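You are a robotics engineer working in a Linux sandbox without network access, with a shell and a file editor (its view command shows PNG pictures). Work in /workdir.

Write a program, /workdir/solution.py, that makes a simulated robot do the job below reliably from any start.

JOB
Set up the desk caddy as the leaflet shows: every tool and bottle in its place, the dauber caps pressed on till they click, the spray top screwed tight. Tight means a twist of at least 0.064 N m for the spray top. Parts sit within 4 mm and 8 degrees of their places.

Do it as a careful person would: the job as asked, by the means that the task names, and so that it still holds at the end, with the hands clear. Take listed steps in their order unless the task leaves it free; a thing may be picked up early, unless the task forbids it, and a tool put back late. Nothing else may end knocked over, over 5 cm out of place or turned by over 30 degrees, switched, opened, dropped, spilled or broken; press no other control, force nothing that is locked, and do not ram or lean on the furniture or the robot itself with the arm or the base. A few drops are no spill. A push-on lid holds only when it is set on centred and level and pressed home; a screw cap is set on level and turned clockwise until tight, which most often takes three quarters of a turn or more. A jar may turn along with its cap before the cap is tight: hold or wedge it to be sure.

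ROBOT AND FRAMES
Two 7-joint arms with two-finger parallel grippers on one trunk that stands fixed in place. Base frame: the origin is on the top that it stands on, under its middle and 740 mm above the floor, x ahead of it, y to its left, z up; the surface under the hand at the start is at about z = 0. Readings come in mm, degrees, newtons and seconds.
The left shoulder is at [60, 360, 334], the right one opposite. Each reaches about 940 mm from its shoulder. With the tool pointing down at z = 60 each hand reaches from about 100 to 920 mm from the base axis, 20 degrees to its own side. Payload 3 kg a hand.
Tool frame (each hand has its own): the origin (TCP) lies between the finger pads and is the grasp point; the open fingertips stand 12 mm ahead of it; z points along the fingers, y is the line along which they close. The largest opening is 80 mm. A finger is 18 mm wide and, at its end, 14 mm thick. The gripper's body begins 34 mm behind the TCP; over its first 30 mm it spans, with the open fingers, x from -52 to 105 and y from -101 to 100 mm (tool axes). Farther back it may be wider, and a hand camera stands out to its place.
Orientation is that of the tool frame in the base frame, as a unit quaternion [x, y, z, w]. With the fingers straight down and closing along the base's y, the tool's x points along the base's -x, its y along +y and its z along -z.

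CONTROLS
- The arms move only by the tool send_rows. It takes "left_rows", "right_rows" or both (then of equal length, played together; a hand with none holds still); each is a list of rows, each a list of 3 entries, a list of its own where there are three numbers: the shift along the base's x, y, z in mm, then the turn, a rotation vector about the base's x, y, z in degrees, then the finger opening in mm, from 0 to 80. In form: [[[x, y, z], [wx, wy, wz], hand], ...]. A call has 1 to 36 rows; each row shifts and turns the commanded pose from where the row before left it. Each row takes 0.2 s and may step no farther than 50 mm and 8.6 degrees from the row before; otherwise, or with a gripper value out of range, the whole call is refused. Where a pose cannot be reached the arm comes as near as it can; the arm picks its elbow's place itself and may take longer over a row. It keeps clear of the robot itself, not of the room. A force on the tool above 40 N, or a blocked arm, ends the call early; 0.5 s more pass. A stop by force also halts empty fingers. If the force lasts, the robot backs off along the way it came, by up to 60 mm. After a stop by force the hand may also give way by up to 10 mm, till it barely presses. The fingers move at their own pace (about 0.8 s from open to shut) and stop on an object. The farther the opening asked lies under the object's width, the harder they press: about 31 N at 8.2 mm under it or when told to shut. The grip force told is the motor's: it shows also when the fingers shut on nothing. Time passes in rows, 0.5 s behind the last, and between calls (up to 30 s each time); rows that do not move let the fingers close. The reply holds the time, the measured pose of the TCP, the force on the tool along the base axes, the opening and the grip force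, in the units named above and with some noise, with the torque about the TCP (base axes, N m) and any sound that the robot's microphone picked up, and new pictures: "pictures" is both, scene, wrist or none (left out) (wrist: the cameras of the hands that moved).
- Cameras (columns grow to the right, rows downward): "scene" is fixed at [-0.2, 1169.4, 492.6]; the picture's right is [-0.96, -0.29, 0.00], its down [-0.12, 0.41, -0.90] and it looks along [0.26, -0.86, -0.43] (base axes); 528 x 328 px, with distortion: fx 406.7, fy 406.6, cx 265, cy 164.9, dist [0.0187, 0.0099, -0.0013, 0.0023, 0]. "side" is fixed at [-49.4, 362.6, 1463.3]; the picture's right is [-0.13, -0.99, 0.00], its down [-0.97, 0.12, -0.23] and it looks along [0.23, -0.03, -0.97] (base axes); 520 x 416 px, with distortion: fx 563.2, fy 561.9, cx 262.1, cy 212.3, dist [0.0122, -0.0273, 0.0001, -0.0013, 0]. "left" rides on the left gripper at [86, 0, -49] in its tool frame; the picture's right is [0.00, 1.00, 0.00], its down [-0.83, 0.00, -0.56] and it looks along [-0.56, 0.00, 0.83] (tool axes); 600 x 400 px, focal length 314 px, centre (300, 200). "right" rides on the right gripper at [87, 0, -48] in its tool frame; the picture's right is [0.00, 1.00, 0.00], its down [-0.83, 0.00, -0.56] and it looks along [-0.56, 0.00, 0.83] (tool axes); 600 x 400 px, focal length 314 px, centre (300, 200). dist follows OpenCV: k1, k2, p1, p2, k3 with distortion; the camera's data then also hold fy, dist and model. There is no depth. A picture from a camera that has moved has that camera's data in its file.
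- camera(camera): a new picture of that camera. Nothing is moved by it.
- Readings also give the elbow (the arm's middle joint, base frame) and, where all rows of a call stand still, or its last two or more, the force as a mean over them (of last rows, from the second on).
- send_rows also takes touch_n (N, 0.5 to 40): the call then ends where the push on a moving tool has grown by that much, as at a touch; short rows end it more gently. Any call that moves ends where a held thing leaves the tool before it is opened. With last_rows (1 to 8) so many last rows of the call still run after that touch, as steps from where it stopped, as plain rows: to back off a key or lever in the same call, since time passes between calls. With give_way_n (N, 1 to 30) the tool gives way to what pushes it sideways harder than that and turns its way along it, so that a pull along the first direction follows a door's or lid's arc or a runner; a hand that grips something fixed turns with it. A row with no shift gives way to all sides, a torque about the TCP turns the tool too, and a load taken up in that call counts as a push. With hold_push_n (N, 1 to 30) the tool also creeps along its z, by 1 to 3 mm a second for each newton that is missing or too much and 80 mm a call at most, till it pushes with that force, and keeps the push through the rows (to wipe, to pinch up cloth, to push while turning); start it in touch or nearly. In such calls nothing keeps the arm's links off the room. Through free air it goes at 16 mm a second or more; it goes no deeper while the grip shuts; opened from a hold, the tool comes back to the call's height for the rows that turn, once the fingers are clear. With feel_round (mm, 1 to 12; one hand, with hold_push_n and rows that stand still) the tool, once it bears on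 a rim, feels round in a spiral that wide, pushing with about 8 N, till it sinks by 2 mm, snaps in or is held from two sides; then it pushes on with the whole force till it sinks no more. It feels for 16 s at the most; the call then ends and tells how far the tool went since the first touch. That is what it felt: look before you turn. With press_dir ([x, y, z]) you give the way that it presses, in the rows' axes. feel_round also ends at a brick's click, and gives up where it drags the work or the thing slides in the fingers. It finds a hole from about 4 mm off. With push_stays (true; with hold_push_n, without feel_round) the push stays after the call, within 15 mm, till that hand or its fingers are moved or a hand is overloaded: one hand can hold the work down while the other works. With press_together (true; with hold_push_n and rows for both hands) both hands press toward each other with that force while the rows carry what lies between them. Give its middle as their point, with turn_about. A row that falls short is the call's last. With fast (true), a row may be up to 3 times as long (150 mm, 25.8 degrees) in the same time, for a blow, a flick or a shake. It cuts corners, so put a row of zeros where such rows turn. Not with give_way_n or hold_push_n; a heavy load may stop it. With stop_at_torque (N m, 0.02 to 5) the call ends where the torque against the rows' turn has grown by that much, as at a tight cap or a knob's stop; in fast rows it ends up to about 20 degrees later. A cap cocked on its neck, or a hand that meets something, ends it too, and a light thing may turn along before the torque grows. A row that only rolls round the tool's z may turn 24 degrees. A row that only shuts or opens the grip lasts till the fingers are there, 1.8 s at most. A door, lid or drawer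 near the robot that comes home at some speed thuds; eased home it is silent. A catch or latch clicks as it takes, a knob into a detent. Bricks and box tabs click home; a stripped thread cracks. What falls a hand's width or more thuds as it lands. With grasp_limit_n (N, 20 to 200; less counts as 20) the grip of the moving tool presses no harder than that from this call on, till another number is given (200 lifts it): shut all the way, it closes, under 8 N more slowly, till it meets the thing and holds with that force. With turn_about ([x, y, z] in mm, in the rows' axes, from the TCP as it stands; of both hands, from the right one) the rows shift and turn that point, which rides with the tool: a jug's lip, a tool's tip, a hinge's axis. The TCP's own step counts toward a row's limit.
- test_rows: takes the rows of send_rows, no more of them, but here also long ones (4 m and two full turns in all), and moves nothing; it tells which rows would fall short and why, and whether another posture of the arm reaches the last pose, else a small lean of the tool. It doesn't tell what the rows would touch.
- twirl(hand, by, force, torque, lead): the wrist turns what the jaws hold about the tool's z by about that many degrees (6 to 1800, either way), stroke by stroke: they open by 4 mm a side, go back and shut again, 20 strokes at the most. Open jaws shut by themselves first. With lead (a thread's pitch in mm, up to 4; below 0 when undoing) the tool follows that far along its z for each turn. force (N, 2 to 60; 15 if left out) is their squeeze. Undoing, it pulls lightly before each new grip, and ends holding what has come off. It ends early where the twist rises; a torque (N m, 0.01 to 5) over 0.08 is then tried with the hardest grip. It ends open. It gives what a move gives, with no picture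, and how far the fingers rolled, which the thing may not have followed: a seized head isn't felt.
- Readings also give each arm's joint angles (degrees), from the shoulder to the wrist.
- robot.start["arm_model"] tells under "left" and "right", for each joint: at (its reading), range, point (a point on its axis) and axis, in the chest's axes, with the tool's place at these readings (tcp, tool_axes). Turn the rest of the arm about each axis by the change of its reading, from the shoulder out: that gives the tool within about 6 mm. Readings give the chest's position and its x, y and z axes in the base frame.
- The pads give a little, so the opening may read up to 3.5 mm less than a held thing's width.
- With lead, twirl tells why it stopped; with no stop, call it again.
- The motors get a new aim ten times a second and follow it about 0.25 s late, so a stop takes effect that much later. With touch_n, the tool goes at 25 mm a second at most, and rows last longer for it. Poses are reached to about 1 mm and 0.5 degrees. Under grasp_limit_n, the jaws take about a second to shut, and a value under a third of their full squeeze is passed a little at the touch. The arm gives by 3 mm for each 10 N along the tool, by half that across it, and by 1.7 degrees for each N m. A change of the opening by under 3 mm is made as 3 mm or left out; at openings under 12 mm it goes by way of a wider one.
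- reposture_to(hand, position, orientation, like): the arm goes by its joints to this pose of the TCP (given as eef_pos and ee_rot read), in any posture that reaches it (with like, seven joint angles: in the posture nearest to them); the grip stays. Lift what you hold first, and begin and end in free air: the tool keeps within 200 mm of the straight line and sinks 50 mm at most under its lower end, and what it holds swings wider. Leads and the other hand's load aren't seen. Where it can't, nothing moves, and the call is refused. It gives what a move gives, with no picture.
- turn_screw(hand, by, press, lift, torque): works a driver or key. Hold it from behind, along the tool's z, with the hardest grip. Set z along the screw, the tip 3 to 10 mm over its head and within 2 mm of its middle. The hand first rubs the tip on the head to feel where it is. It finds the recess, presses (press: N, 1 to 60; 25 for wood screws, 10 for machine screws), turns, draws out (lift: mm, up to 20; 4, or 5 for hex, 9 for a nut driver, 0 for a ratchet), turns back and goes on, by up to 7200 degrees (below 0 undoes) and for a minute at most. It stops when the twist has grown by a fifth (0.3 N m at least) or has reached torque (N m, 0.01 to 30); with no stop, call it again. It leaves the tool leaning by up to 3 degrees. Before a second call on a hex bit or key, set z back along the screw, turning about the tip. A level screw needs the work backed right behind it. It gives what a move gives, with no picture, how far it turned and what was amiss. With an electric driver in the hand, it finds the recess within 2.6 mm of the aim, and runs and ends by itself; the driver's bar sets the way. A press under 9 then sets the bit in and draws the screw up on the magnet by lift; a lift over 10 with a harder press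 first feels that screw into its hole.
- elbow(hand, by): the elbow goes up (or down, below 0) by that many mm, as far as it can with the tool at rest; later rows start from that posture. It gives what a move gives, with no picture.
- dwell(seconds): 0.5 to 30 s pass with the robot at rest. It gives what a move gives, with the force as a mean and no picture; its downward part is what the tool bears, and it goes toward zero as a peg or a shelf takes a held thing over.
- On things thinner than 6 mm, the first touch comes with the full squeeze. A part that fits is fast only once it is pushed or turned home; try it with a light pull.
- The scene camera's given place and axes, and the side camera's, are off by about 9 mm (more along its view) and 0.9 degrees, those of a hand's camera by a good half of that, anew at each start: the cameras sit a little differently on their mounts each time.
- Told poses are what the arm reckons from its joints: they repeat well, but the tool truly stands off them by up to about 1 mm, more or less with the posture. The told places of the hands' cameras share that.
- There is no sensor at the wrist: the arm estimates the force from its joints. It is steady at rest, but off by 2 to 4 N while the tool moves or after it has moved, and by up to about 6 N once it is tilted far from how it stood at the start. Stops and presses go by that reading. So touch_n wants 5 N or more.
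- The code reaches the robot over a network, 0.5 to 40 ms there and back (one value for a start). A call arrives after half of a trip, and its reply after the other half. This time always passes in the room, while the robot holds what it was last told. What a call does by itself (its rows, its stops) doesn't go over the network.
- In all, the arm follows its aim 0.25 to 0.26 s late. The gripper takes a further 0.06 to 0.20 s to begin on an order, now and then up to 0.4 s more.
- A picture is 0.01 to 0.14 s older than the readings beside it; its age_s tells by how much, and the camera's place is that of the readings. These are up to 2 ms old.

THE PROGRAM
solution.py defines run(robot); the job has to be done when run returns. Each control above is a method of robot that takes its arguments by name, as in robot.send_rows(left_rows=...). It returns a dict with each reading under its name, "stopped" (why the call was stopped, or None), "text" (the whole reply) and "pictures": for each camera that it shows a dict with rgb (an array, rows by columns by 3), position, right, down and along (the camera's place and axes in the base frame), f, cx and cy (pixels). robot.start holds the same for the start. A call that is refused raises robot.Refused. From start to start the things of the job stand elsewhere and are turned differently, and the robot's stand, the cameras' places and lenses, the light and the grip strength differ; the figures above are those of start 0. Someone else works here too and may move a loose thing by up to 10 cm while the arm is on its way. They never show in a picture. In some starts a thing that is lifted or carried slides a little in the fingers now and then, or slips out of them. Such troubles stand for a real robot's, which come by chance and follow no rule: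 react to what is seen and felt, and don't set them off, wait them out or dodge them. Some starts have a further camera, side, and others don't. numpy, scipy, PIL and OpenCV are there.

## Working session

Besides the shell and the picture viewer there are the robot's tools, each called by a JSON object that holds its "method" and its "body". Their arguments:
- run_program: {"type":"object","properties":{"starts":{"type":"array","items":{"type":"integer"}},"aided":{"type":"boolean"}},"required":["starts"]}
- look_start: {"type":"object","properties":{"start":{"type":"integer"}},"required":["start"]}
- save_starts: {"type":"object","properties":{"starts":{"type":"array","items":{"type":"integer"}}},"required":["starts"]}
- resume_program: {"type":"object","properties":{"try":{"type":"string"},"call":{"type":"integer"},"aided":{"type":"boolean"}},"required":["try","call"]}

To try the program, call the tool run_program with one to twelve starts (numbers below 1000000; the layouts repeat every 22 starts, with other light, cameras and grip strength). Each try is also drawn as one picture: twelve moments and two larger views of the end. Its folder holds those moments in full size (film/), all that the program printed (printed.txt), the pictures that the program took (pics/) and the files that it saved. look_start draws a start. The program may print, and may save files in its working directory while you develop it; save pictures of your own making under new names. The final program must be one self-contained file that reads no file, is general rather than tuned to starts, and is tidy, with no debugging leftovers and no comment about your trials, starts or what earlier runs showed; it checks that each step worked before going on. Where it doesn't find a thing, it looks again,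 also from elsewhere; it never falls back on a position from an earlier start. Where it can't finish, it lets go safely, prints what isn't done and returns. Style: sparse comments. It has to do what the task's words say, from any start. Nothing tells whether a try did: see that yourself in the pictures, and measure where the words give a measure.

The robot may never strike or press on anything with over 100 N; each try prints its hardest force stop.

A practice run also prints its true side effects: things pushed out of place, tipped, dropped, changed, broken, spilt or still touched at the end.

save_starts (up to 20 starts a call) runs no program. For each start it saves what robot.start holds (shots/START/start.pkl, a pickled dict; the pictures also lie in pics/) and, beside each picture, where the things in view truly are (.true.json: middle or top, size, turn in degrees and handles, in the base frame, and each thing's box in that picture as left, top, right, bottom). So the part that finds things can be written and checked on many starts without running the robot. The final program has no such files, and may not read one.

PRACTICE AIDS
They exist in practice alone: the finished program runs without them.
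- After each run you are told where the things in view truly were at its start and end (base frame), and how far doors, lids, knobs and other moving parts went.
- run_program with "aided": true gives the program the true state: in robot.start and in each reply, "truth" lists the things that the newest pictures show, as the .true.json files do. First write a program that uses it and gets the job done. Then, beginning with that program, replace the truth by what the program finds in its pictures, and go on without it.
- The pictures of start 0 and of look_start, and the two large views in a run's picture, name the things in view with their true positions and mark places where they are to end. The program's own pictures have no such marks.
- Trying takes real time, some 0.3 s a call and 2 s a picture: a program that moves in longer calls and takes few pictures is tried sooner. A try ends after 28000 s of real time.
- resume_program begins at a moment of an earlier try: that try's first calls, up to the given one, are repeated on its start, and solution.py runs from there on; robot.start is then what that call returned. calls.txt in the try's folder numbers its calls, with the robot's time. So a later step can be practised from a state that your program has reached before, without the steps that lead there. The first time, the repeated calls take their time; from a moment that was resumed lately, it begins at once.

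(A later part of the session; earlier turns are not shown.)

```bash
cd /workdir && cat src/80_job.py
```

```text
# ---------------------------------------------------------------- the job

PITCH, TIGHT, NOTCH = 3.0, 0.085, 15
PECKS = [(0, 0), (1.7, 0), (-1.7, 0), (0, 2), (0, -2), (3.4, 0), (-3.4, 0), (0, 4), (0, -4)]


class Job:
    def __init__(self, robot):
        readings = dict(robot.start)
        self.arms = [Arm(name, robot, readings) for name in HANDS]
        self.world = World([arm.chain.shoulder for arm in self.arms])
        self.planner = Planner(self.world, self.arms)
        self.pilot = Pilot(self.planner)
        self.lookout = Lookout(self.pilot)
        self.things = [self.world[name] for name in SEATS]

    def holder(self, thing):
        return next((arm for arm in self.arms if arm.held is thing), None)

    def done(self, thing):
        return thing.seated and not thing.doubted and (thing.fast or thing.kind not in ("cap", "spray top"))

    def reach(self, thing, pick):
        """Grips a thing after a close look at it; gives the height from which the hand came down."""
        arm, grip, planned = pick.arm, pick.grip, levelled(thing, thing.pose)
        hover = hover_over(thing, planned, grip)
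        station = self.pilot.travel(arm, pick.stations, hover, grip.opening)
        hold, view = station.tool.inv() @ planned, arm.look()
        found = self.lookout.spot(thing, [view], around(thing.centre, 120))
        if found and thing.kind == "cap":
            thing.pose = by_mouth(thing.pose, view)
        goal = levelled(thing, thing.pose) @ hold.inv()
        self.lookout.audit(view)
        thing.doubted = not found or norm(goal.p - station.tool.p) > 12
        if norm(goal.p - station.tool.p) > 6 or norm(rotvec(goal.R @ station.tool.R.T)) > 8 or not (found and arm.can_glide(goal)):
            raise Setback("it isn't where it was")
        if arm.feel((goal.raised(hover - 2), 5), (goal, 5)) and arm.pose.p[2] > goal.p[2] + 2:
            self.planner.barred.append((arm, station.tool))
            raise Bump(arm)
        off = arm.pose.inv()(goal.p) * (1, 0, 1)
        arm.grasp(thing, hold.shifted(off), grip)
        return hover

    def take(self, thing, pick):
        arm, hover = pick.arm, self.reach(thing, pick)
        self.lookout.check_hold(arm, [arm.glide(arm.pose.raised(hover), mm=10, look=True)])

    def shove(self, thing, arm, stations, shift):
        """Pushes a thing along the desk with the shut fingertips."""
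        station = self.pilot.travel(arm, stations, 40, 0)
        self.planner.barred.append((arm, station.tool))
        if not arm.can_glide(station.tool, station.tool.shifted(0.7 * shift)):
            raise NoWay(f"the {arm.name} hand can't push it that way")
        arm.set_fingers(0)
        if not arm.feel((station.tool, 5)):
            arm.feel((station.tool.shifted(shift), 4), force=10)
        moved, back = (arm.pose.p - station.tool.p) * (1, 1, 0), arm.pose.shifted(-6 * unit(shift))
        self.world.lose(thing, thing.centre + moved)
        arm.glide(back, back.raised(40), mm=10)
        if norm(moved) < 15:
            raise Setback("it won't slide")

    def hand_over(self, giver, taken, stations):
        thing, taker, opening = giver.held, self.planner.other(giver), taken.opening + 12
        self.pilot.travel(giver, stations[:1])
        self.pilot.travel(taker, stations[1:], opening=opening, alone=False)
        giver.glide(backed(stations[0].tool, -MEETING_GAP))

        def seen_from(tool):
            return taker.glide(tool, look=True).without(*giver.screens(), edge=3)

        try:
            views = [seen_from(stations[1].tool @ Pose((0, aside, 0))) for aside in (-35, 35)]
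            self.lookout.check_hold(giver, views)
            goal = thing.pose @ taken.pose
            if not hands_fit(giver.grip(), taken, 7) or not taker.can_glide(stations[1].tool, backed(goal, 45), goal):
                raise Setback("the hands can't meet")
            taker.glide(stations[1].tool)
            views.append(seen_from(backed(goal, 45)))
            goal = fit(thing.shape, thing.pose, views, (1, 1, 1, 0.5, 0.5, 0.5), slack=1.5)[0] @ taken.pose
            if taker.feel((goal, 5)):
                raise Bump(taker)
            taker.grasp(thing, taken.pose.inv().shifted(taker.pose.inv()(goal.p) * (1, 0, 1)), taken)
        except Setback:
            self.planner.barred.append((taker, stations[1].tool))
            taker.set_fingers(opening)
            taker.glide(stations[1].tool)
            raise
        giver.let_go(giver.grip().opening + 10)
        giver.glide(stations[0].tool)
        taker.glide(backed(taker.pose, 50))

    def release(self, arm):
        """Lets go of what has been set down, and gives the view from above it."""
        thing, grip = arm.held, arm.grip()
        arm.ease()
        arm.let_go(grip.opening)
        return arm.glide(arm.pose.raised(hover_over(thing, thing.pose, grip)), mm=15, look=True)

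    def put_down(self, arm, stations, pose):
        thing = arm.held
        self.pilot.travel(arm, stations, 40)
        self.lookout.check_hold(arm, [arm.look()])
        lows = [(arm.pose @ hold)(thing.shape.corners)[:, 2].min() for hold in (arm.hold, arm.slid or arm.hold)]
        arm.feel((arm.pose.raised(5 - min(lows)), 4), (arm.pose.raised(-max(lows) - 5), 1.5), force=6)
        view = self.release(arm)
        near = thing.centre
        thing.pose = pose.shifted((near - pose(thing.shape.centre)) * (1, 1, 0))
        if not self.lookout.spot(thing, [view], around(near, 40)):
            self.world.lose(thing, near)

    def aim(self, arm, seat):
        """The tool's pose with the held thing in the seat, by a fresh look at both, and whether its own camera looked."""
        thing, place = arm.held, None
        plain = thing.kind not in (*TOOLS, "divider") and not arm.balks
        plain = plain and arm.sees(self.world.seat(thing, seat)(UP * seat.depth))
        for own in (True, False, True) if plain else (False, True):
            views = [arm.look()] if own else self.lookout.witness(arm)
            if views:
                self.lookout.check_hold(arm, views, over_seat=True)
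                place = None if plain and arm.slid else self.lookout.sight_seat(thing, seat, views)
            if place:
                break
            plain = False
        else:
            self.world[seat.host].doubted = self.world["caddy"].doubted = True
            raise Setback(f"the {seat.host} doesn't look as it should")
        if thing.shape.order:
            R = min(place.R @ spins_of(thing), key=lambda R: norm(rotvec(R @ thing.pose.R.T)))
        else:
            R = aligned(thing.pose.R[:, 2], UP) @ thing.pose.R
        return Pose(place.p, R) @ arm.hold.inv(), own

    def lower(self, arm, goal, depth):
        """Lowers the load gently past the rim and on till it stands; gives how far above its seat it ends."""
        legs = [(goal.raised(depth + up), mm) for up, mm in ((9, 4), (4, 2), (-4, 1))]
        if not arm.feel(*(leg for leg in legs if leg[0].p[2] < arm.pose.p[2] - 1), force=6):
            arm.feel(*[(goal.raised(4), 5)] * (depth > 14), (goal.raised(-5), 2))
        return arm.pose.p[2] - goal.p[2]

    def find_way_in(self, arm, goal, depth):
        """Lowers the load into its seat, feeling for the way where it meets a rim; tells whether it got there."""
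        kind = arm.held.kind
        slack = 0.4 * depth if kind in TOOLS else 4 if kind == "spray top" else 3
        above, would_drag = self.lower(arm, goal, depth), kind in ("spray top", *TOOLS)
        for x, y in PECKS if would_drag else ():
            if slack < above < depth + 5:
                aside = goal.shifted(rz(heading(goal.R[:, 1]) - 90) @ (x, y, 0))
                arm.glide(arm.pose.at_height(goal.p[2] + depth + 5), aside.raised(depth + 5), mm=6)
                above = self.lower(arm, aside, depth)
        if not would_drag and slack < above < depth + 5:
            arm.send(arm.still(10), hold_push_n=10, press_dir=[0, 0, -1], feel_round=4)
            arm.feel((arm.pose.at_height(goal.p[2] - 5), 3))
        return abs(arm.pose.p[2] - goal.p[2]) < slack

    def insert(self, arm, stations, seat):
        thing, depth = arm.held, seat.depth
        station = self.pilot.travel(arm, stations, depth + HOVER)
        for _ in range(3):
            goal, own = self.aim(arm, seat)
            if norm(goal.p - station.tool.p) > 10 or norm(rotvec(goal.R @ station.tool.R.T)) > 6:
                raise Setback("it has shifted in the fingers")
            above = goal.raised(depth + 12)
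            if not own or (norm((above.p - arm.pose.p)[:2]) < 3 and norm(rotvec(goal.R @ arm.pose.R.T)) < 1.5):
                break
            arm.glide(above, mm=10)
        if not self.find_way_in(arm, goal, depth):
            arm.ease()
            arm.glide(arm.pose.at_height(max(arm.pose.p[2] + 10, goal.p[2] + depth + HOVER)), mm=10)
            raise Setback("it won't go in")
        if thing.kind == "spray top":
            return self.screw(arm)
        view = self.release(arm)
        thing.pose, thing.host, thing.fast = self.world.seat(thing, seat), self.world[seat.host], "snap" in arm.heard
        seen = thing.kind in TOOLS or self.lookout.sight(thing, [view], LIKELY)
        thing.doubted = thing.kind == "cup" or arm.balks > 0 or not seen

    def put_back(self, arm):
        """Returns the divider, which can't be taken up from the bare desk, to its holder."""
        divider, stations = arm.held, []
        if self.world["holder"].pose is not None:
            pose, relief = self.world.seat(divider, HOLDER_SEAT), self.world.relief(divider)
            stations = self.planner.stations_for(arm, divider, pose, arm.grip(), relief, HOLDER_SEAT.depth + HOVER)
        if not stations:
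            raise Setback("there is nowhere to put it")
        self.insert(arm, stations, HOLDER_SEAT)

    def press(self, cap):
        """Pushes a cap home with the shut fingertips."""
        top = cap.pose(UP * cap.shape.height)
        options = [(stations[0].cost + 3 * arm.parked, arm, stations) for arm in self.arms
                   if (stations := self.planner.press_points(arm, top))]
        if not options:
            raise Impasse("no hand gets at it")
        _, arm, stations = min(options, key=lambda option: option[0])
        station = self.pilot.travel(arm, stations, 10, 0)
        arm.set_fingers(0)
        arm.heard = ""
        arm.feel((station.tool.raised(-9), 2))
        for _ in range(14):
            if "snap" not in arm.heard:
                arm.bear(32)
        cap.fast, proud = "snap" in arm.heard, arm.pose.p[2] > station.tool.p[2]
        arm.ease()
        arm.glide(station.tool.raised(10), mm=10)
        if not cap.fast:
            cap.doubted, cap.host = True, None if proud else cap.host
            raise Setback("it didn't click")

    def screw(self, arm):
        """Turns the top on its neck till it is tight, pushing on it so that the bottle stands fast."""
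        top, start, width = arm.held, arm.pose, arm.width
        axis, twists, before = Pose(top.pose.p), top.twists, len(top.twists)
        arm.held, top.host = None, self.world[SEATS[top.name].host]
        relief = self.world.relief(top, top.host)

        def rolled(angle, notches):
            sunk = np.diff(np.minimum(7, PITCH * NOTCH / 360 * np.array([before, notches])))
            return (axis @ Pose(R=rz(angle)) @ axis.inv() @ start).raised(-sunk[0])

        def free(sense):
            chain = arm.chain
            for angle in range(NOTCH, 121, NOTCH):
                tool, wrist = rolled(sense * angle, 99), arm.posture[6] - sense * angle * chain.axis[6, 2]
                room = self.planner.room(tool.p[None], tool.R[None], 30, relief)[0]
                if np.isinf(room) or not chain.low[6] + 2 < wrist < chain.high[6] - 2 or not arm.can_glide(tool):
                    return angle - NOTCH
            return 120

        def rise(count):
            """How far the last twists lie over those of the first turn, when the thread was loose."""
            return np.mean(twists[-count:]) - np.mean(twists[:26]) if len(twists) > 40 else 0.0

        fore = free(-1)
        back = min(free(1), 120 - fore) if fore < 120 else 0
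        first, push = 0, 19
        while True:
            for _ in range(7):
                if arm.push < push - 4:
                    arm.bear(push + 4)
            for angle in range(first, -fore, -NOTCH):
                arm.bear(push, -NOTCH, turn_about=((axis.p - rolled(angle, 0).p) * (1, 1, 0)).tolist())
                twists.append(float(arm.reading("wrist_torque")[2]))
            top.fast = bool(max(rise(8) - 0.06, rise(16), rise(40) + 0.015) > TIGHT)
            if len(twists) > 55 and rise(8) < 0.11:
                push = min(push + 3, 28)
            arm.ease()
            arm.set_fingers(width + 8)
            if top.fast or len(twists) > before + 140 or fore + back == 0:
                break
            first, again = back, rolled(back, len(twists))
            arm.glide(arm.pose.towards(again, 0.1))
            arm.glide(again)
            arm.set_fingers(0)
            if abs(arm.width - width) > 3:
                top.doubted = True
                raise Setback("it isn't on its neck")
        top.pose = self.world.seat(top).raised(-6)
        view = arm.glide(arm.pose.raised(40), mm=15, look=True)
        top.doubted = not self.lookout.sight(top, [view], LIKELY)
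        if not top.fast:
            raise Impasse("it doesn't feel tight")

    def carry_on(self, arm, errand):
        """One step onward with what the hand holds."""
        grip = arm.grip()
        stations = errand.seatings(arm, grip)
        direct = stations[0].cost if stations and arm.balks < 3 else np.inf
        for cost, taken in islice(errand.passes(arm, grip), 12) if direct > PASS_COST + 3 else ():
            meeting = self.planner.meeting(arm, grip, taken, MEETING_GAP) if cost + 2 < direct else None
            if meeting:
                return self.hand_over(arm, taken, meeting)
        rest = errand.rest(arm, grip) if errand.resting_cost(grip) + 3 < direct else None
        if rest:
            return self.put_down(arm, *rest)
        if stations:
            return self.insert(arm, stations, SEATS[arm.held.name])
        if arm.held.kind == "divider":
            return self.put_back(arm)
        raise Setback("there is nowhere to put it")

    def blocker(self, thing):
        """A loose thing that is in the way of taking this one."""
        loose = [other for other in self.things if other is not thing and other.pose is not None and other.host is None
                 and norm(other.centre - thing.centre) < 180]
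        loose.sort(key=lambda other: norm(other.centre - thing.centre))
        for count in range(1, 4):
            for others in combinations(loose, count):
                if Errand(self.planner, thing, relief=self.world.relief(thing, *others)).reaching_cost(25) < 25:
                    return others[0]
        return None

    def step(self, thing, to_seat):
        """Does the next thing that this one needs."""
        needed = (self.world["caddy"], self.world[SEATS[thing.name].host], thing)
        for other in self.world.things.values():
            if other.doubted or (other.pose is None and other in needed):
                return self.lookout.seek(other)
        if thing.seated and thing.kind == "cap":
            return self.press(thing)
        errand = Errand(self.planner, thing, self.world.seat(thing) if to_seat else None)
        arm = self.holder(thing)
        if arm:
            return self.carry_on(arm, errand)
        pick = errand.pick(relays=not thing.seated)
        if pick.arm and thing.seated:
            self.reach(thing, pick)
            return self.screw(pick.arm)
        if pick.arm:
            return self.take(thing, pick)
        if thing.seated:
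            raise Impasse("no hand gets at it")
        blocker = self.blocker(thing)
        if blocker:
            return self.set_aside(blocker)
        pick = errand.pinch()
        if pick.arm:
            self.take(thing, pick)
            return self.abandon(pick.arm)
        shove = errand.shove()
        if not shove:
            raise Impasse("no hand gets at it")
        return self.shove(thing, *shove)

    def persist(self, thing, to_seat, finished):
        setbacks = 0
        for _ in range(40):
            if finished():
                return
            try:
                self.step(thing, to_seat)
            except Setback as setback:
                print(f"{thing.name}: {setback}")
                self.recover(setback)
                setbacks += 0.5 if isinstance(setback, NoWay) else 1
                if setbacks > 7 or isinstance(setback, Impasse):
                    break
        for arm in self.arms:
            if arm.held:
                self.abandon(arm)

    def set_aside(self, thing):
        place = thing.centre
        self.persist(thing, False, lambda: thing.pose is not None and not self.holder(thing) and norm(thing.centre - place) > 40)

    def recover(self, setback):
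        if isinstance(setback, Dropped):
            arm, thing = setback.arm, setback.arm.held
            self.world.lose(thing, arm.pose.p)
            arm.let_go(arm.opening + 20)
            arm.call("dwell", seconds=5)
        for thing in self.world.things.values() if isinstance(setback, Bump) else ():
            if thing.pose is not None and thing.host is None and thing.name != "leaflet" and not self.holder(thing):
                thing.doubted |= thing.name == "caddy" or bool(norm(thing.centre - setback.place) < 80 + thing.shape.reach)
        for arm in self.arms:
            arm.balks += not isinstance(setback, NoWay)
            if not arm.held and not arm.parked and arm.pose.p[2] < 120:
                with suppress(Setback):
                    if arm.opening == 0 and arm.width > 1:
                        arm.set_fingers(arm.width + 10)
                    arm.glide(arm.pose.raised(20), mm=10)

    def abandon(self, arm):
        """Sets down what can't be brought to its seat."""
        for _ in range(3):
            try:
                rest = arm.held and Errand(self.planner, arm.held).rest(arm, arm.grip())
                if rest:
                    self.put_down(arm, *rest)
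                elif arm.held and arm.held.kind == "divider":
                    self.put_back(arm)
            except Setback as setback:
                self.recover(setback)
        if arm.held:
            thing = arm.held
            with suppress(Setback):
                arm.feel((arm.pose.at_height(10), 5))
                self.release(arm)
            arm.held = None
            self.world.lose(thing, arm.pose.p)

    def clear_ways(self, first):
        """Moves aside what would be harder to reach once the things before it, from this one on, stand in the caddy."""
        start = self.things.index(first)
        for k, thing in list(enumerate(self.things))[start + 1:]:
            if thing.pose is not None and not thing.seated:
                now = Errand(self.planner, thing)
                later = Errand(self.planner, thing, relief=self.world.relief(thing, as_seated=self.things[start:k]))
                cost = later.reaching_cost(16)
                if cost > 16 and (min(now.reaching_cost(), now.pinch().cost) + 3 < cost
                                  or (start and np.isinf(cost) and self.blocker(thing))):
                    self.set_aside(thing)

    def get_bearings(self):
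        for scatter in (0, 40, 60):
            try:
                return self.lookout.take_stock(scatter)
            except Setback as setback:
                print(f"Looking round: {setback}")
        raise Impasse("the desk can't be made out")

    def work(self):
        self.get_bearings()
        for goes in (2, 1, 1):
            for thing, _ in product(self.things, range(goes)):
                host = self.world[SEATS[thing.name].host]
                if not self.done(thing) and (host.seated or host.name == "caddy"):
                    if thing in self.things[:2]:
                        self.clear_ways(thing)
                    self.planner.barred.clear()
                    self.persist(thing, True, lambda: self.done(thing))
            self.lookout.inspect()
            if all(map(self.done, self.things)):
                break

    def withdraw(self):
        for arm in self.arms:
            with suppress(Setback):
                self.pilot.park(arm)


def run(robot):
    job = Job(robot)
    try:
        job.work()
    except Setback as setback:
        print(f"Stopped: {setback}")
    job.withdraw()
    left = [thing.name for thing in job.things if not job.done(thing)]
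    print("Not done: " + ", ".join(left) if left else "The caddy is set up.")
```

```bash
cd /workdir && cat src/60_plan.py
```

```text
# ---------------------------------------------------------------- planning

Pick = namedtuple("Pick", "cost arm grip stations")

TOOLS = (*CUP_HOLES, "ruler", "creaser")
# heights at which a thing may be gripped, the best first, and headings of the hand
HOLDS = {
    **{name: ((55, 63, 48), (0,)) for name in DAUBERS},
    "spritz bottle": ((51, 57, 80, 75, 42), (0,)), "mister": ((66, 76, 54), (0,)), "scrubber": ((46, 39), (0,)),
    "dome brush": ((38, 32), (0,)), "cap": ((14, 9.5), (0,)), "spray top": ((13.5, 8), (0,)),
    "cup": ((62, 52), (*range(-60, 61, 20), *range(120, 241, 20))), "divider": ((68, 56), (0,)),
    "glue pen": ((88, 94, 102, 108, 60, 45, 37), (0,)), "detail brush": ((88, 94, 102, 60, 45, 37), (0,)),
    "mop brush": ((88, 94, 104, 116, 70, 50, 37), (0,)), "ruler": ((80, 60, 120, 134, 42, 24), (90, 270, 0, 180)),
    "creaser": ((80, 60, 100, 106, 42, 24), (90, 270, 0, 180)),
}
# how far from upright a thing rights itself when it is let go
RIGHTING = {"spray top": 28, "cap": 28}
# the dome is a ball that squirts out unless the pads have this, its middle, well between them
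BELLY = UP * 31
REST_COST, LAY_COST, PASS_COST, PINCH_COST = 12.0, 34.0, 9.0, 15.0
MEETING_GAP, HOVER, FAR_COST = 120, 24, 2.0
BARE = Relief(np.zeros(GRID_SIZE, np.float32))


def make_grip(shape, pose, cost):
    """The grip with the tool at this pose in the thing's frame, or None if the hand doesn't fit round it there."""
    points = pose.inv()(shape.points[::3])
    x, y, z = abs(points[:, 0]), abs(points[:, 1]), points[:, 2]
    pads = (x < 9) & (z > -6) & (z < 12)
    if not pads.any() or within(PALM, points[z < -30], 3).any():
        return None
    width = 2 * y[pads].max()
    touched = shape.points[::3][pads & (2 * y > width - 1.2)]
    if np.ptp(touched[:, 2]) < 4 or (2 * y[(x < 11) & (z < 0)] > width + 2).any():
        return None
    return grip_at(shape, pose, width, cost)


@cache
def grips_of(kind):
    shape, (heights, spins) = SHAPES[kind], HOLDS[kind]
    shifts = [(0, 0, 0), (0, 4, 1), (0, 8, 3)]
    if shape.height < 40:
        shifts += [(aside, back, price + 4) for _, back, price in shifts for aside in (-5, 5)]
    grips = []
    for (rank, height), spin, lean in product(enumerate(heights), spins, np.arange(-90, 91, 7.5)):
        for aside, back, price in shifts + [(0, 11, 8)] * int(abs(lean) == 90):
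            pose = Pose(UP * height, tool_axes(spin, lean)).nudged((aside, 0, -back, 0, 0, 0))
            price += rank / 3 + abs(lean) / (60 if kind in TOOLS else 18) + 1.5 * bool(lean % 15) + (spin % 90 > 0)
            if kind == "dome brush":
                price += 1.5 * np.maximum(0, abs(pose.inv()(BELLY)) - (5, 0, 7)).sum()
            grips.append(make_grip(shape, pose, price))
    grips = sorted(filter(None, grips), key=lambda grip: grip.cost)
    return grips + [grip._replace(pose=CAP_OVER @ grip.pose) for grip in grips if kind == "cap" and grip.pose.R[2, 2] > -0.9]


def spins_of(thing):
    """The turns about its own axis that leave a thing as it was."""
    return rz(np.arange(0, 360, 15.0 if thing.shape.order == 0 else 180.0 if thing.kind == "divider" else 360.0))


def levelled(thing, pose):
    """The same pose, with a round thing spun so that its x lies level."""
    if thing.shape.order or not 20 < pose.tilt() < 160:
        return pose
    return Pose(pose.p, rz(heading(pose.R[:, 2]) + 90) @ rx(pose.tilt()))


def hover_over(thing, pose, grip):
    """How far the hand has to rise from a grip for its fingertips to be above the thing."""
    return float(np.clip(pose(thing.shape.corners)[:, 2].max() + 20 - pose(grip.pose.p)[2], 20, 60))


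def alike(p, R, tool):
    return (norm(p - tool.p) < 20) & ((R * tool.R).sum((-1, -2)) > 2.86)


def ball_gaps(a, b, mine, theirs):
    gaps = norm(a[:, mine, None] - b[:, None, theirs]) - BALL_RADII[mine, None] - BALL_RADII[theirs]
    return gaps.min((1, 2))


def own_gap(balls, relief):
    """The gap between an arm's links and its own base or what stands on the desk."""
    gap = ball_gaps(balls, balls, BALL_LINKS >= 5, BALL_LINKS <= 2) - 12
    for size, margin in ((BALL_RADII < 50, 54), (BALL_RADII >= 50, 66)):
        k = size & (BALL_LINKS >= 4) & ~IN_HAND
        gap = np.minimum(gap, (balls[:, k, 2] - 0.9 * BALL_RADII[k] - relief.height(balls[:, k], margin)).min(1))
    return gap


def hands_fit(one, other, room=14):
    """Whether two hands can have these grips at once, and come and go."""
    wrists = norm(backed(one.pose, 220).p - backed(other.pose, 220).p)
    if one.pose.R[:, 2] @ other.pose.R[:, 2] < -0.75 or wrists < 300 + 2 * room:
        return False
    for a, b in ((one, other), (other, one)):
        cloud = (a.pose.inv() @ b.pose)(np.vstack([PALM_CLOUD, finger_cloud(b.opening)])[::2])
        if within(np.vstack([PALM, finger_boxes(a.opening)]), cloud, room).any():
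            return False
    return True


class Planner:
    def __init__(self, world, arms):
        self.world, self.arms = world, arms
        self.barred = []

    def other(self, arm):
        return next(other for other in self.arms if other is not arm)

    def free_arms(self):
        return [arm for arm in self.arms if not arm.held]

    def room(self, p, R, opening, relief):
        """The price of the narrowest gap between the hand at each pose and what stands around."""
        cost, k = np.full(len(p), np.inf), np.flatnonzero(R[:, 2, 2] < 0.1)
        axes, origin = R.transpose(0, 2, 1).astype(np.float32), p[:, None].astype(np.float32)
        for margin, price in ((2, 8), (4, 3), (8, 1), (14, 0)):
            for cloud, side, above in ((finger_cloud(opening), margin, 0.3 + margin / 20), (PALM_CLOUD, margin + 4, margin + 2)):
                points = cloud @ axes[k] + origin[k]
                k = k[(points[..., 2] - relief.height(points, side) > above).all(1)]
            cost[k] = price
        return cost

    def gap_between(self, arm, balls, beside, hands_meet=False):
        """The gap to the other arm in this posture."""
        theirs, every = self.other(arm).chain.balls(beside[None]), BALL_LINKS >= 0
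        return np.minimum(ball_gaps(balls, theirs, (BALL_LINKS >= 1) & ~IN_HAND, every),
                          ball_gaps(balls, theirs, IN_HAND, ~IN_HAND if hands_meet else every))

    def crowding(self, arm, balls, beside, hands_meet=False):
        gap = self.gap_between(arm, balls, beside, hands_meet)
        return np.where(gap > 18, np.maximum(0, 65 - gap) / 8 + 8 * (gap < 42), np.inf)

    def strain(self, arm, q, relief, beside=None, hands_meet=False):
        """The price of each posture for being near a joint's end, the room or the other arm, parked if not beside it."""
        other, balls = self.other(arm), arm.chain.balls(q)
        slack, gap = arm.chain.slack(q), own_gap(balls, relief)
        cost = self.crowding(arm, balls, other.berth.posture if beside is None else beside, hands_meet)
        k = np.flatnonzero((cost > FAR_COST) & (beside is None))
        cost[k] = np.minimum(cost[k], FAR_COST + self.crowding(arm, balls[k], other.far_berth.posture))
        cost += np.maximum(0, 20 - slack) / 6 + np.maximum(0, 40 - gap) / 12 + np.maximum(0, 15 - gap) / 2
        cost += abs(q[:, 2]) / 150 + np.maximum(0, abs(q[:, 4]) - 100) / 20
        return np.where((slack > 2) & (gap > 5), cost, np.inf)

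    def stations(self, arm, p, R, opening, relief, rise, cost=0.0, beside=None):
        """Those of the tool's poses that the arm can take and rise from, by their index, the best first."""
        cost = cost + self.room(p, R, opening, relief)
        for barred_arm, tool in self.barred:
            cost[(barred_arm is arm) & alike(p, R, tool)] = np.inf
        k = np.flatnonzero(np.isfinite(cost) & (norm(p - 150 * R[:, :, 2] - arm.chain.shoulder) < 830))
        if not len(k):
            return {}
        q, ok = arm.chain.postures(p[k], R[k])
        k, q = np.repeat(k, ok.sum(1)), q[ok]
        if not len(k):
            return {}
        high, ok = arm.chain.solve(q, p[k] + rise * UP, R[k], 5)
        strain = np.maximum(*(self.strain(arm, v, relief, beside) for v in (q, high))) + np.where(ok, 0, np.inf)
        best = {}
        for i in np.argsort(cost[k] + strain):
            if np.isfinite(strain[i]):
                best.setdefault(k[i], Station(cost[k[i]] + strain[i], Pose(p[k[i]], R[k[i]]), q[i], strain[i]))
        return best

    def stations_for(self, arm, thing, pose, grip, relief, rise, level=False):
        R = pose.R @ spins_of(thing)
        p, R = pose.p + R @ grip.pose.p, R @ grip.pose.R
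        cost = np.where(abs(R[:, 2, 1]) > 0.3, np.inf, 6 * abs(R[:, 2, 1])) if level else 0.0
        return list(self.stations(arm, p, R, grip.opening, relief, rise, cost).values())

    def viewpoints(self, arm, target, distances, taken=(), alone=True):
        """Stations from which the hand's camera looks at a point, unlike the views already taken.

        distances: the best and the farthest. If the arm isn't alone, it looks past the other from the side."""
        other, u = self.other(arm), DICE.uniform(-1, 1, (500, 5))
        R = tool_axes(180 * u[:, 0], 28 + 60 * u[:, 1])
        aside = u[:, 2:4] ** 3 * (0.25, 0.4)
        ray = np.einsum("nij,nj->ni", R @ EYE.R, unit(np.c_[aside, np.ones(len(u))]))
        far = np.interp(u[:, 4] ** 2, (0, 1), distances)
        eye, slant = target - far[:, None] * ray, np.degrees(np.arccos(-ray[:, 2]))
        cost = abs(slant - (0 if alone else 50)) / 25 + (far - distances[0]) / 60 + 4 * norm(aside)
        for view in taken:
            cost += 6 * np.exp(-(norm(ray - unit(target - view.pose.p)) / 0.55) ** 2)
        relief = self.world.relief(other.held)
        cost += 6 * relief.hides(np.tile(target + 15 * UP, (len(u), 1)), eye)
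        if not alone:
            offsets = other.chain.balls(other.posture[None])[0] - target
            along = np.clip(-ray @ offsets.T, 0, far[:, None])
            gap = (norm(offsets + along[..., None] * ray[:, None]) - BALL_RADII).min(1)
            cost += np.where(gap > 0, np.maximum(0, 40 - gap) / 10, np.inf)
        relief, beside = Relief(relief.widened[0] + 25), None if alone else other.posture
        return list(self.stations(arm, eye - R @ EYE.p, R, 80, relief, 10, cost, beside).values())

    def press_points(self, arm, top):
        """Stations with the shut fingertips on a point."""
        yaw, lean = (v.ravel() for v in np.meshgrid(np.arange(0, 360, 15.0), (0.0, 15.0, -15.0, 30.0, -30.0)))
        R = tool_axes(yaw, lean)
        p = top - np.einsum("nij,nj->ni", R, np.c_[-9 * np.sign(lean), 0 * lean, 12 + 0 * lean])
        return list(self.stations(arm, p + 3 * UP, R, 0, self.world.relief(), 20, abs(lean) / 4).values())

    def push_points(self, arm, thing, shift):
        """Stations with the shut fingertips behind a thing, from which they can push it along by this shift."""
        way, points = unit(shift), thing.pose(thing.shape.points[::5])
        points = points[np.argsort(-points[:, 2])]
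        ups = 2.5, min(14, np.ptp(points[:, 2]) / 2)
        spin, lean, up = (v.ravel() for v in np.meshgrid(np.arange(0, 360, 30.0), np.arange(-45, 46, 7.5), ups))
        R = tool_axes(heading(way) + spin, lean)
        fingers, p = finger_cloud(0) @ R.transpose(0, 2, 1), thing.centre - 8 * R[:, :, 2]
        p[:, 2] = points[-1, 2] + up - fingers[..., 2].min(1)
        fingers += p[:, None]
        rear = np.interp(3 - fingers[..., 2], -points[:, 2], np.minimum.accumulate(points @ way), left=np.inf)
        p -= way * ((fingers @ way - rear).max(1, keepdims=True) + 6)
        others, cost = self.world.relief(thing), abs(lean) / 15 + 2.0 * (spin % 90 > 0) + up / 10
        cost += np.max([self.room(p + share * shift, R, 0, others) for share in (0.25, 0.5, 0.75)], 0)
        ends = self.stations(arm, p + shift, R, 0, others, 40, cost)
        cost = np.array([ends[k].cost if k in ends else np.inf for k in range(len(p))])
        return list(self.stations(arm, p, R, 0, self.world.relief(), 40, cost).values())

    def meeting(self, giver, grip, taken, back):
        """Stations in the air for a hand-over, each that far back along its fingers, or None."""
        taker, relief = self.other(giver), self.world.relief(giver.held)
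        a, b = grip.pose.R[:, 2], taken.pose.R[:, 2]
        own = np.c_[unit(np.cross(a + b, a - b)), unit(b - a), unit(a + b)]
        u = DICE.uniform(-1, 1, (240, 6))
        R = rz(90 * (giver.side - 1) + 50 * u[:, 0]) @ ry(60 * u[:, 1]) @ rx(25 * u[:, 2]) @ DOWN @ own.T
        p = (430, 0, 290) + (90, 130, 90) * u[:, 3:] - R @ (grip.pose.p + taken.pose.p) / 2
        load = giver.held.shape.points[::60] @ R.transpose(0, 2, 1) + p[:, None]
        cost = np.where((load[..., 2] > relief.height(load, 24) + 50).all(1), u[:, 5], np.inf)
        ends = []
        for arm, tool in ((giver, grip.pose), (taker, taken.pose)):
            ends.append(self.stations(arm, p + R @ tool.p, R @ tool.R, 80, relief, 10, cost))
            cost = np.where(np.isin(np.arange(len(p)), list(ends[0])), 0, np.inf)
        for k in sorted(ends[1], key=lambda k: ends[0][k].cost + ends[1][k].cost)[:20]:
            pair = []
            for arm, mine, theirs in ((giver, ends[0][k], ends[1][k]), (taker, ends[1][k], ends[0][k])):
                tool = backed(mine.tool, back)
                q, ok = arm.chain.solve(mine.posture[None], tool.p[None], tool.R[None], 8)
                strain = self.strain(arm, np.vstack([mine.posture, q]), relief, theirs.posture, True).max()
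                if ok[0] and strain < 4 and not any(x is arm and norm(t.p - tool.p) < 8 for x, t in self.barred):
                    pair.append(Station(0.0, tool, q[0], 0.0))
            if len(pair) == 2:
                return pair
        return None


class Errand:
    """The ways of bringing one thing to its seat: straight, from hand to hand, or with a rest on the desk.

    Without a seat, the thing only goes to a free spot."""

    def __init__(self, planner, thing, seat=None, relief=None):
        self.planner, self.thing, self.seat = planner, thing, seat
        self.relief = relief or planner.world.relief(thing)
        self.grips = grips_of(thing.kind)
        self.known = {}

    def recall(self, key, work):
            self.known[key] = work()

    def seatings(self, arm, grip):
        kind, upright = self.thing.kind, -grip.pose.R[2, 2]
        askew = (kind == "spray top" and (upright < 0.98 or norm(grip.pose.p[:2]) > 3)) or (kind == "cap" and upright < 0.77)
        if not self.seat or askew:
            return []
        return self.recall((arm.name, grip), lambda: self.planner.stations_for(
            arm, self.thing, self.seat, grip, self.relief, SEATS[self.thing.name].depth + HOVER))

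    def seating_cost(self, arm, grip):
        stations = self.seatings(arm, grip)
        return stations[0].cost if stations else np.inf

    def takers(self, arm, relayed=False):
        """The grips that this arm can take the thing over with, to seat it or to hand it back, with their cost."""
        def priced():
            if relayed:
                grips = [grip for grip in self.grips if grip.cost < 3.6 and abs(grip.pose.R[2, 2]) < 0.1]
                costs = [self.passing_cost(arm, grip, False) for grip in grips]
            else:
                grips = [grip for grip in self.grips if grip.cost < 5.5]
                costs = [self.seating_cost(arm, grip) for grip in grips]
            pairs = [(grip.cost + cost, grip) for grip, cost in zip(grips, costs) if np.isfinite(cost)]
            return sorted(pairs, key=lambda pair: pair[0])[:60]

        return self.recall((arm.name, relayed), priced)

    def passes(self, arm, grip, relays=True):
        """Grips for the other hand to take the thing over with, the best first."""
        for relayed in (False, True)[:1 + relays] if self.seat and self.thing.kind in TOOLS else ():
            for (cost, taker), spin in product(self.takers(self.planner.other(arm), relayed), spins_of(self.thing)[::3]):
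                turned = taker._replace(pose=Pose(R=spin) @ taker.pose)
                if hands_fit(grip, turned):
                    yield cost + PASS_COST, turned

    def passing_cost(self, arm, grip, relays=True):
        return next(self.passes(arm, grip, relays), (np.inf,))[0]

    def rest_poses(self):
        """Poses over the origin in which the thing may be put down, with their cost and the pose that it ends in."""
        shape, slant = self.thing.shape, RIGHTING.get(self.thing.kind, 0)
        poses = [(REST_COST if tilt == 0 else LAY_COST, shape.resting(tilt), shape.resting(tilt)) for tilt in shape.rests]
        poses += [(REST_COST + tilt / 10, shape.resting(tilt), shape.resting(0)) for tilt in (slant / 2, slant) if slant]
        poses += [(LAY_COST + 2, shape.resting(105), shape.resting(90))] * (self.thing.kind == "cap")
        poses += [(cost + 3, pose.raised(15), end) for cost, pose, end in poses if self.thing.kind in TOOLS]
        return [] if self.thing.kind == "divider" else sorted(poses, key=lambda pose: pose[0])

    def rest_choices(self, grip):
        choices = []
        for cost, pose, end in self.rest_poses():
            R = pose.R @ spins_of(self.thing)
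            p, R = pose.p + R @ grip.pose.p, R @ grip.pose.R
            room = self.planner.room(p, R, grip.opening, BARE) + np.where(abs(R[:, 2, 1]) > 0.3, np.inf, 0)
            if np.isfinite(room).any():
                choices.append((cost + room.min(), pose, end))
        return sorted(choices, key=lambda choice: choice[0])

    def resting_cost(self, grip):
        return min((choice[0] for choice in self.rest_choices(grip)), default=np.inf)

    def freedom(self):
        """How far each cell of the desk is from the nearest other thing."""
        return cv2.distanceTransform((self.relief.widened[0] == 0).astype(np.uint8), cv2.DIST_L2, 3) * CELL

    def free_spots(self):
        """Places on the desk with room around them, the best first."""
        spots = np.mgrid[160:560:20, -600:800:20, 0:1].reshape(3, -1).T.astype(float)
        room = self.freedom()[cells(spots)] - self.thing.shape.reach
        way = norm(spots - self.thing.centre * (1, 1, 0)) + norm(spots - self.planner.world["caddy"].pose.p)
        cost = np.where(room > 20, np.maximum(0, 110 - room) / 10 + way / 300 + (spots[:, 1] > 700), np.inf)
        while np.isfinite(cost).any():
            spot = spots[cost.argmin()]
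            yield spot
            cost[norm(spots - spot) < 70] = np.inf

    def rest(self, arm, grip):
        """Stations for putting the thing down so that it can go on from there, with its pose then, or None."""
        options = []
        for (_, pose, end), spot in product(self.rest_choices(grip)[:2], islice(self.free_spots(), 10)):
            for yaw in (0,) if pose.tilt() < 1 and not self.thing.shape.order else range(0, 360, 45):
                at = flat_pose(*spot, yaw)
                stations = self.planner.stations_for(arm, self.thing, at @ pose, grip, self.relief, 40, True)
                if stations:
                    options.append((stations[0].cost + len(options) / 6, stations, at @ end))
            if len(options) > 30:
                break
        best = np.inf, None
        for cost, stations, end in sorted(options, key=lambda option: option[0])[:12]:
            if cost + 2 < best[0]:
                cost += min(self.pick(end, end.tilt() > 20).cost, 200) if self.seat else 0
                best = min(best, (cost, (stations, end)), key=lambda option: option[0])
        return best[1]

    def pick_stations(self, arm, pose, grip):
        if self.thing.kind == "dome brush" and pose.tilt() > 20 and norm(grip.pose.p - BELLY) > 3:
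            return []
        return self.planner.stations_for(arm, self.thing, pose, grip, self.relief, hover_over(self.thing, pose, grip), True)

    def pick(self, supposed=None, relays=True):
        """The arm, the grip and the stations with which the best whole way begins, from its pose or a supposed one."""
        pose = levelled(self.thing, supposed or self.thing.pose)
        best, options = Pick(np.inf, None, None, []), []
        for grip, arm in product(self.grips, self.planner.arms if supposed else self.planner.free_arms()):
            cost = grip.cost + 0.7 * arm.parked
            stations = self.pick_stations(arm, pose, grip) if cost < best.cost - 1 else None
            if stations:
                options.append(Pick(cost + stations[0].cost, arm, grip, stations))
                onward = self.seating_cost(arm, grip) if self.seat else self.resting_cost(grip) - REST_COST
                best = min(best, options[-1]._replace(cost=options[-1].cost + onward), key=lambda pick: pick.cost)
        for option in sorted(options, key=lambda pick: pick.cost)[:60] if relays and self.seat else ():
            if option.cost + PASS_COST + 3 < best.cost:
                onward = min(self.resting_cost(option.grip), self.passing_cost(option.arm, option.grip))
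                best = min(best, option._replace(cost=option.cost + onward), key=lambda pick: pick.cost)
        return best

    def reaching_cost(self, enough=np.inf):
        """The cost of the best grip on the thing where it is, or of the first that is good enough."""
        pose, best = levelled(self.thing, self.thing.pose), np.inf
        for grip, arm in product(self.grips, self.planner.arms):
            if best >= enough and grip.cost < best:
                best = min([best, *(grip.cost + station.cost for station in self.pick_stations(arm, pose, grip)[:1])])
        return best

    def pinches(self, u):
        """A pose of the tool round the thing for each row of numbers, as low as the hand gets there, and its cost."""
        thing, R = self.thing, tool_axes(180 * u[:, 0], 60 * u[:, 1]) @ rx(12 * u[:, 2] ** 3)
        p = thing.centre + 14 * u[:, 3:4] * unit(R[:, :, 0] * (1, 1, 0))
        hand = np.vstack([PALM_CLOUD, finger_cloud(46)]) @ R.transpose(0, 2, 1).astype("f") + p[:, None].astype("f")
        p[:, 2] += np.maximum(0, (self.relief.height(hand, 6) - hand[..., 2]).max(1) + 4.1) + 4 * u[:, 4] ** 4
        x, y, z = np.moveaxis((thing.pose(thing.shape.points[::6]) - p[:, None]) @ R, -1, 0)
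        p += R[:, :, 1] * (y.max(1) + y.min(1))[:, None] / 2
        between = np.mean((abs(x) < 9) & (z < 11), axis=1)
        askew = abs(np.sin(2 * np.arccos(R[:, :, 1] @ thing.pose.R[:, 2])))
        return p, R, np.where(between > 0.08, PINCH_COST + np.maximum(0, 0.5 - between) * 40 + 8 * askew, np.inf)

    def pinch(self):
        """A loose grip from any side, enough to lift a small thing out of a corner."""
        best, numbers = Pick(np.inf, None, None, []), {}
        for spread in np.geomspace(0.5, 0.02, 30) if self.thing.shape.height < 40 else ():
            u = DICE.uniform(-1, 1, (800, 5))
            for k, (_, middle) in enumerate(numbers.values()):
                u[k::4] = np.clip(middle + spread * u[k::4], -1, 1)
            p, R, cost = self.pinches(u)
            cost[cost > best.cost] = np.inf
            for arm in self.planner.free_arms():
                for k, station in islice(self.planner.stations(arm, p, R, 46, self.relief, 30, cost).items(), 1):
                    if station.cost < numbers.get(arm, (np.inf,))[0]:
                        numbers[arm] = station.cost, u[k]
                    if station.cost < best.cost:
                        best = Pick(station.cost, arm, Grip(self.thing.pose.inv() @ station.tool, 25, 46, 0.0, 14), [station])
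            if best.cost < PINCH_COST + 3:
                break
        return best

    def shove(self):
        """An arm, its stations and the shift that push the thing to where a hand gets at it, or None."""
        thing, free, options = self.thing, self.freedom(), []
        points = thing.pose(thing.shape.points[::10])
        for way, length in product(rz(np.arange(0, 360, 15.0))[:, :, 0], (40, 80, 120)):
            swept = points + way * np.linspace(8, length + 15, 12)[:, None, None]
            if (swept[..., 2] > self.relief.height(swept) - 1.5).all():
                rolls = norm(np.cross(way, thing.pose.R[:, 2])) * (thing.pose.tilt() > 20 and not thing.shape.order)
                options.append((4 * rolls + length / 40 - min(free[cells(swept[-1])].min(), 60) / 15, length * way))
        for (_, shift), arm in product(sorted(options, key=lambda option: option[0]), self.planner.free_arms()):
            stations = self.planner.push_points(arm, thing, shift)
            if stations and self.pick(thing.pose.shifted(shift - 7 * unit(shift))).arm:
                return arm, stations, shift
        return None
```

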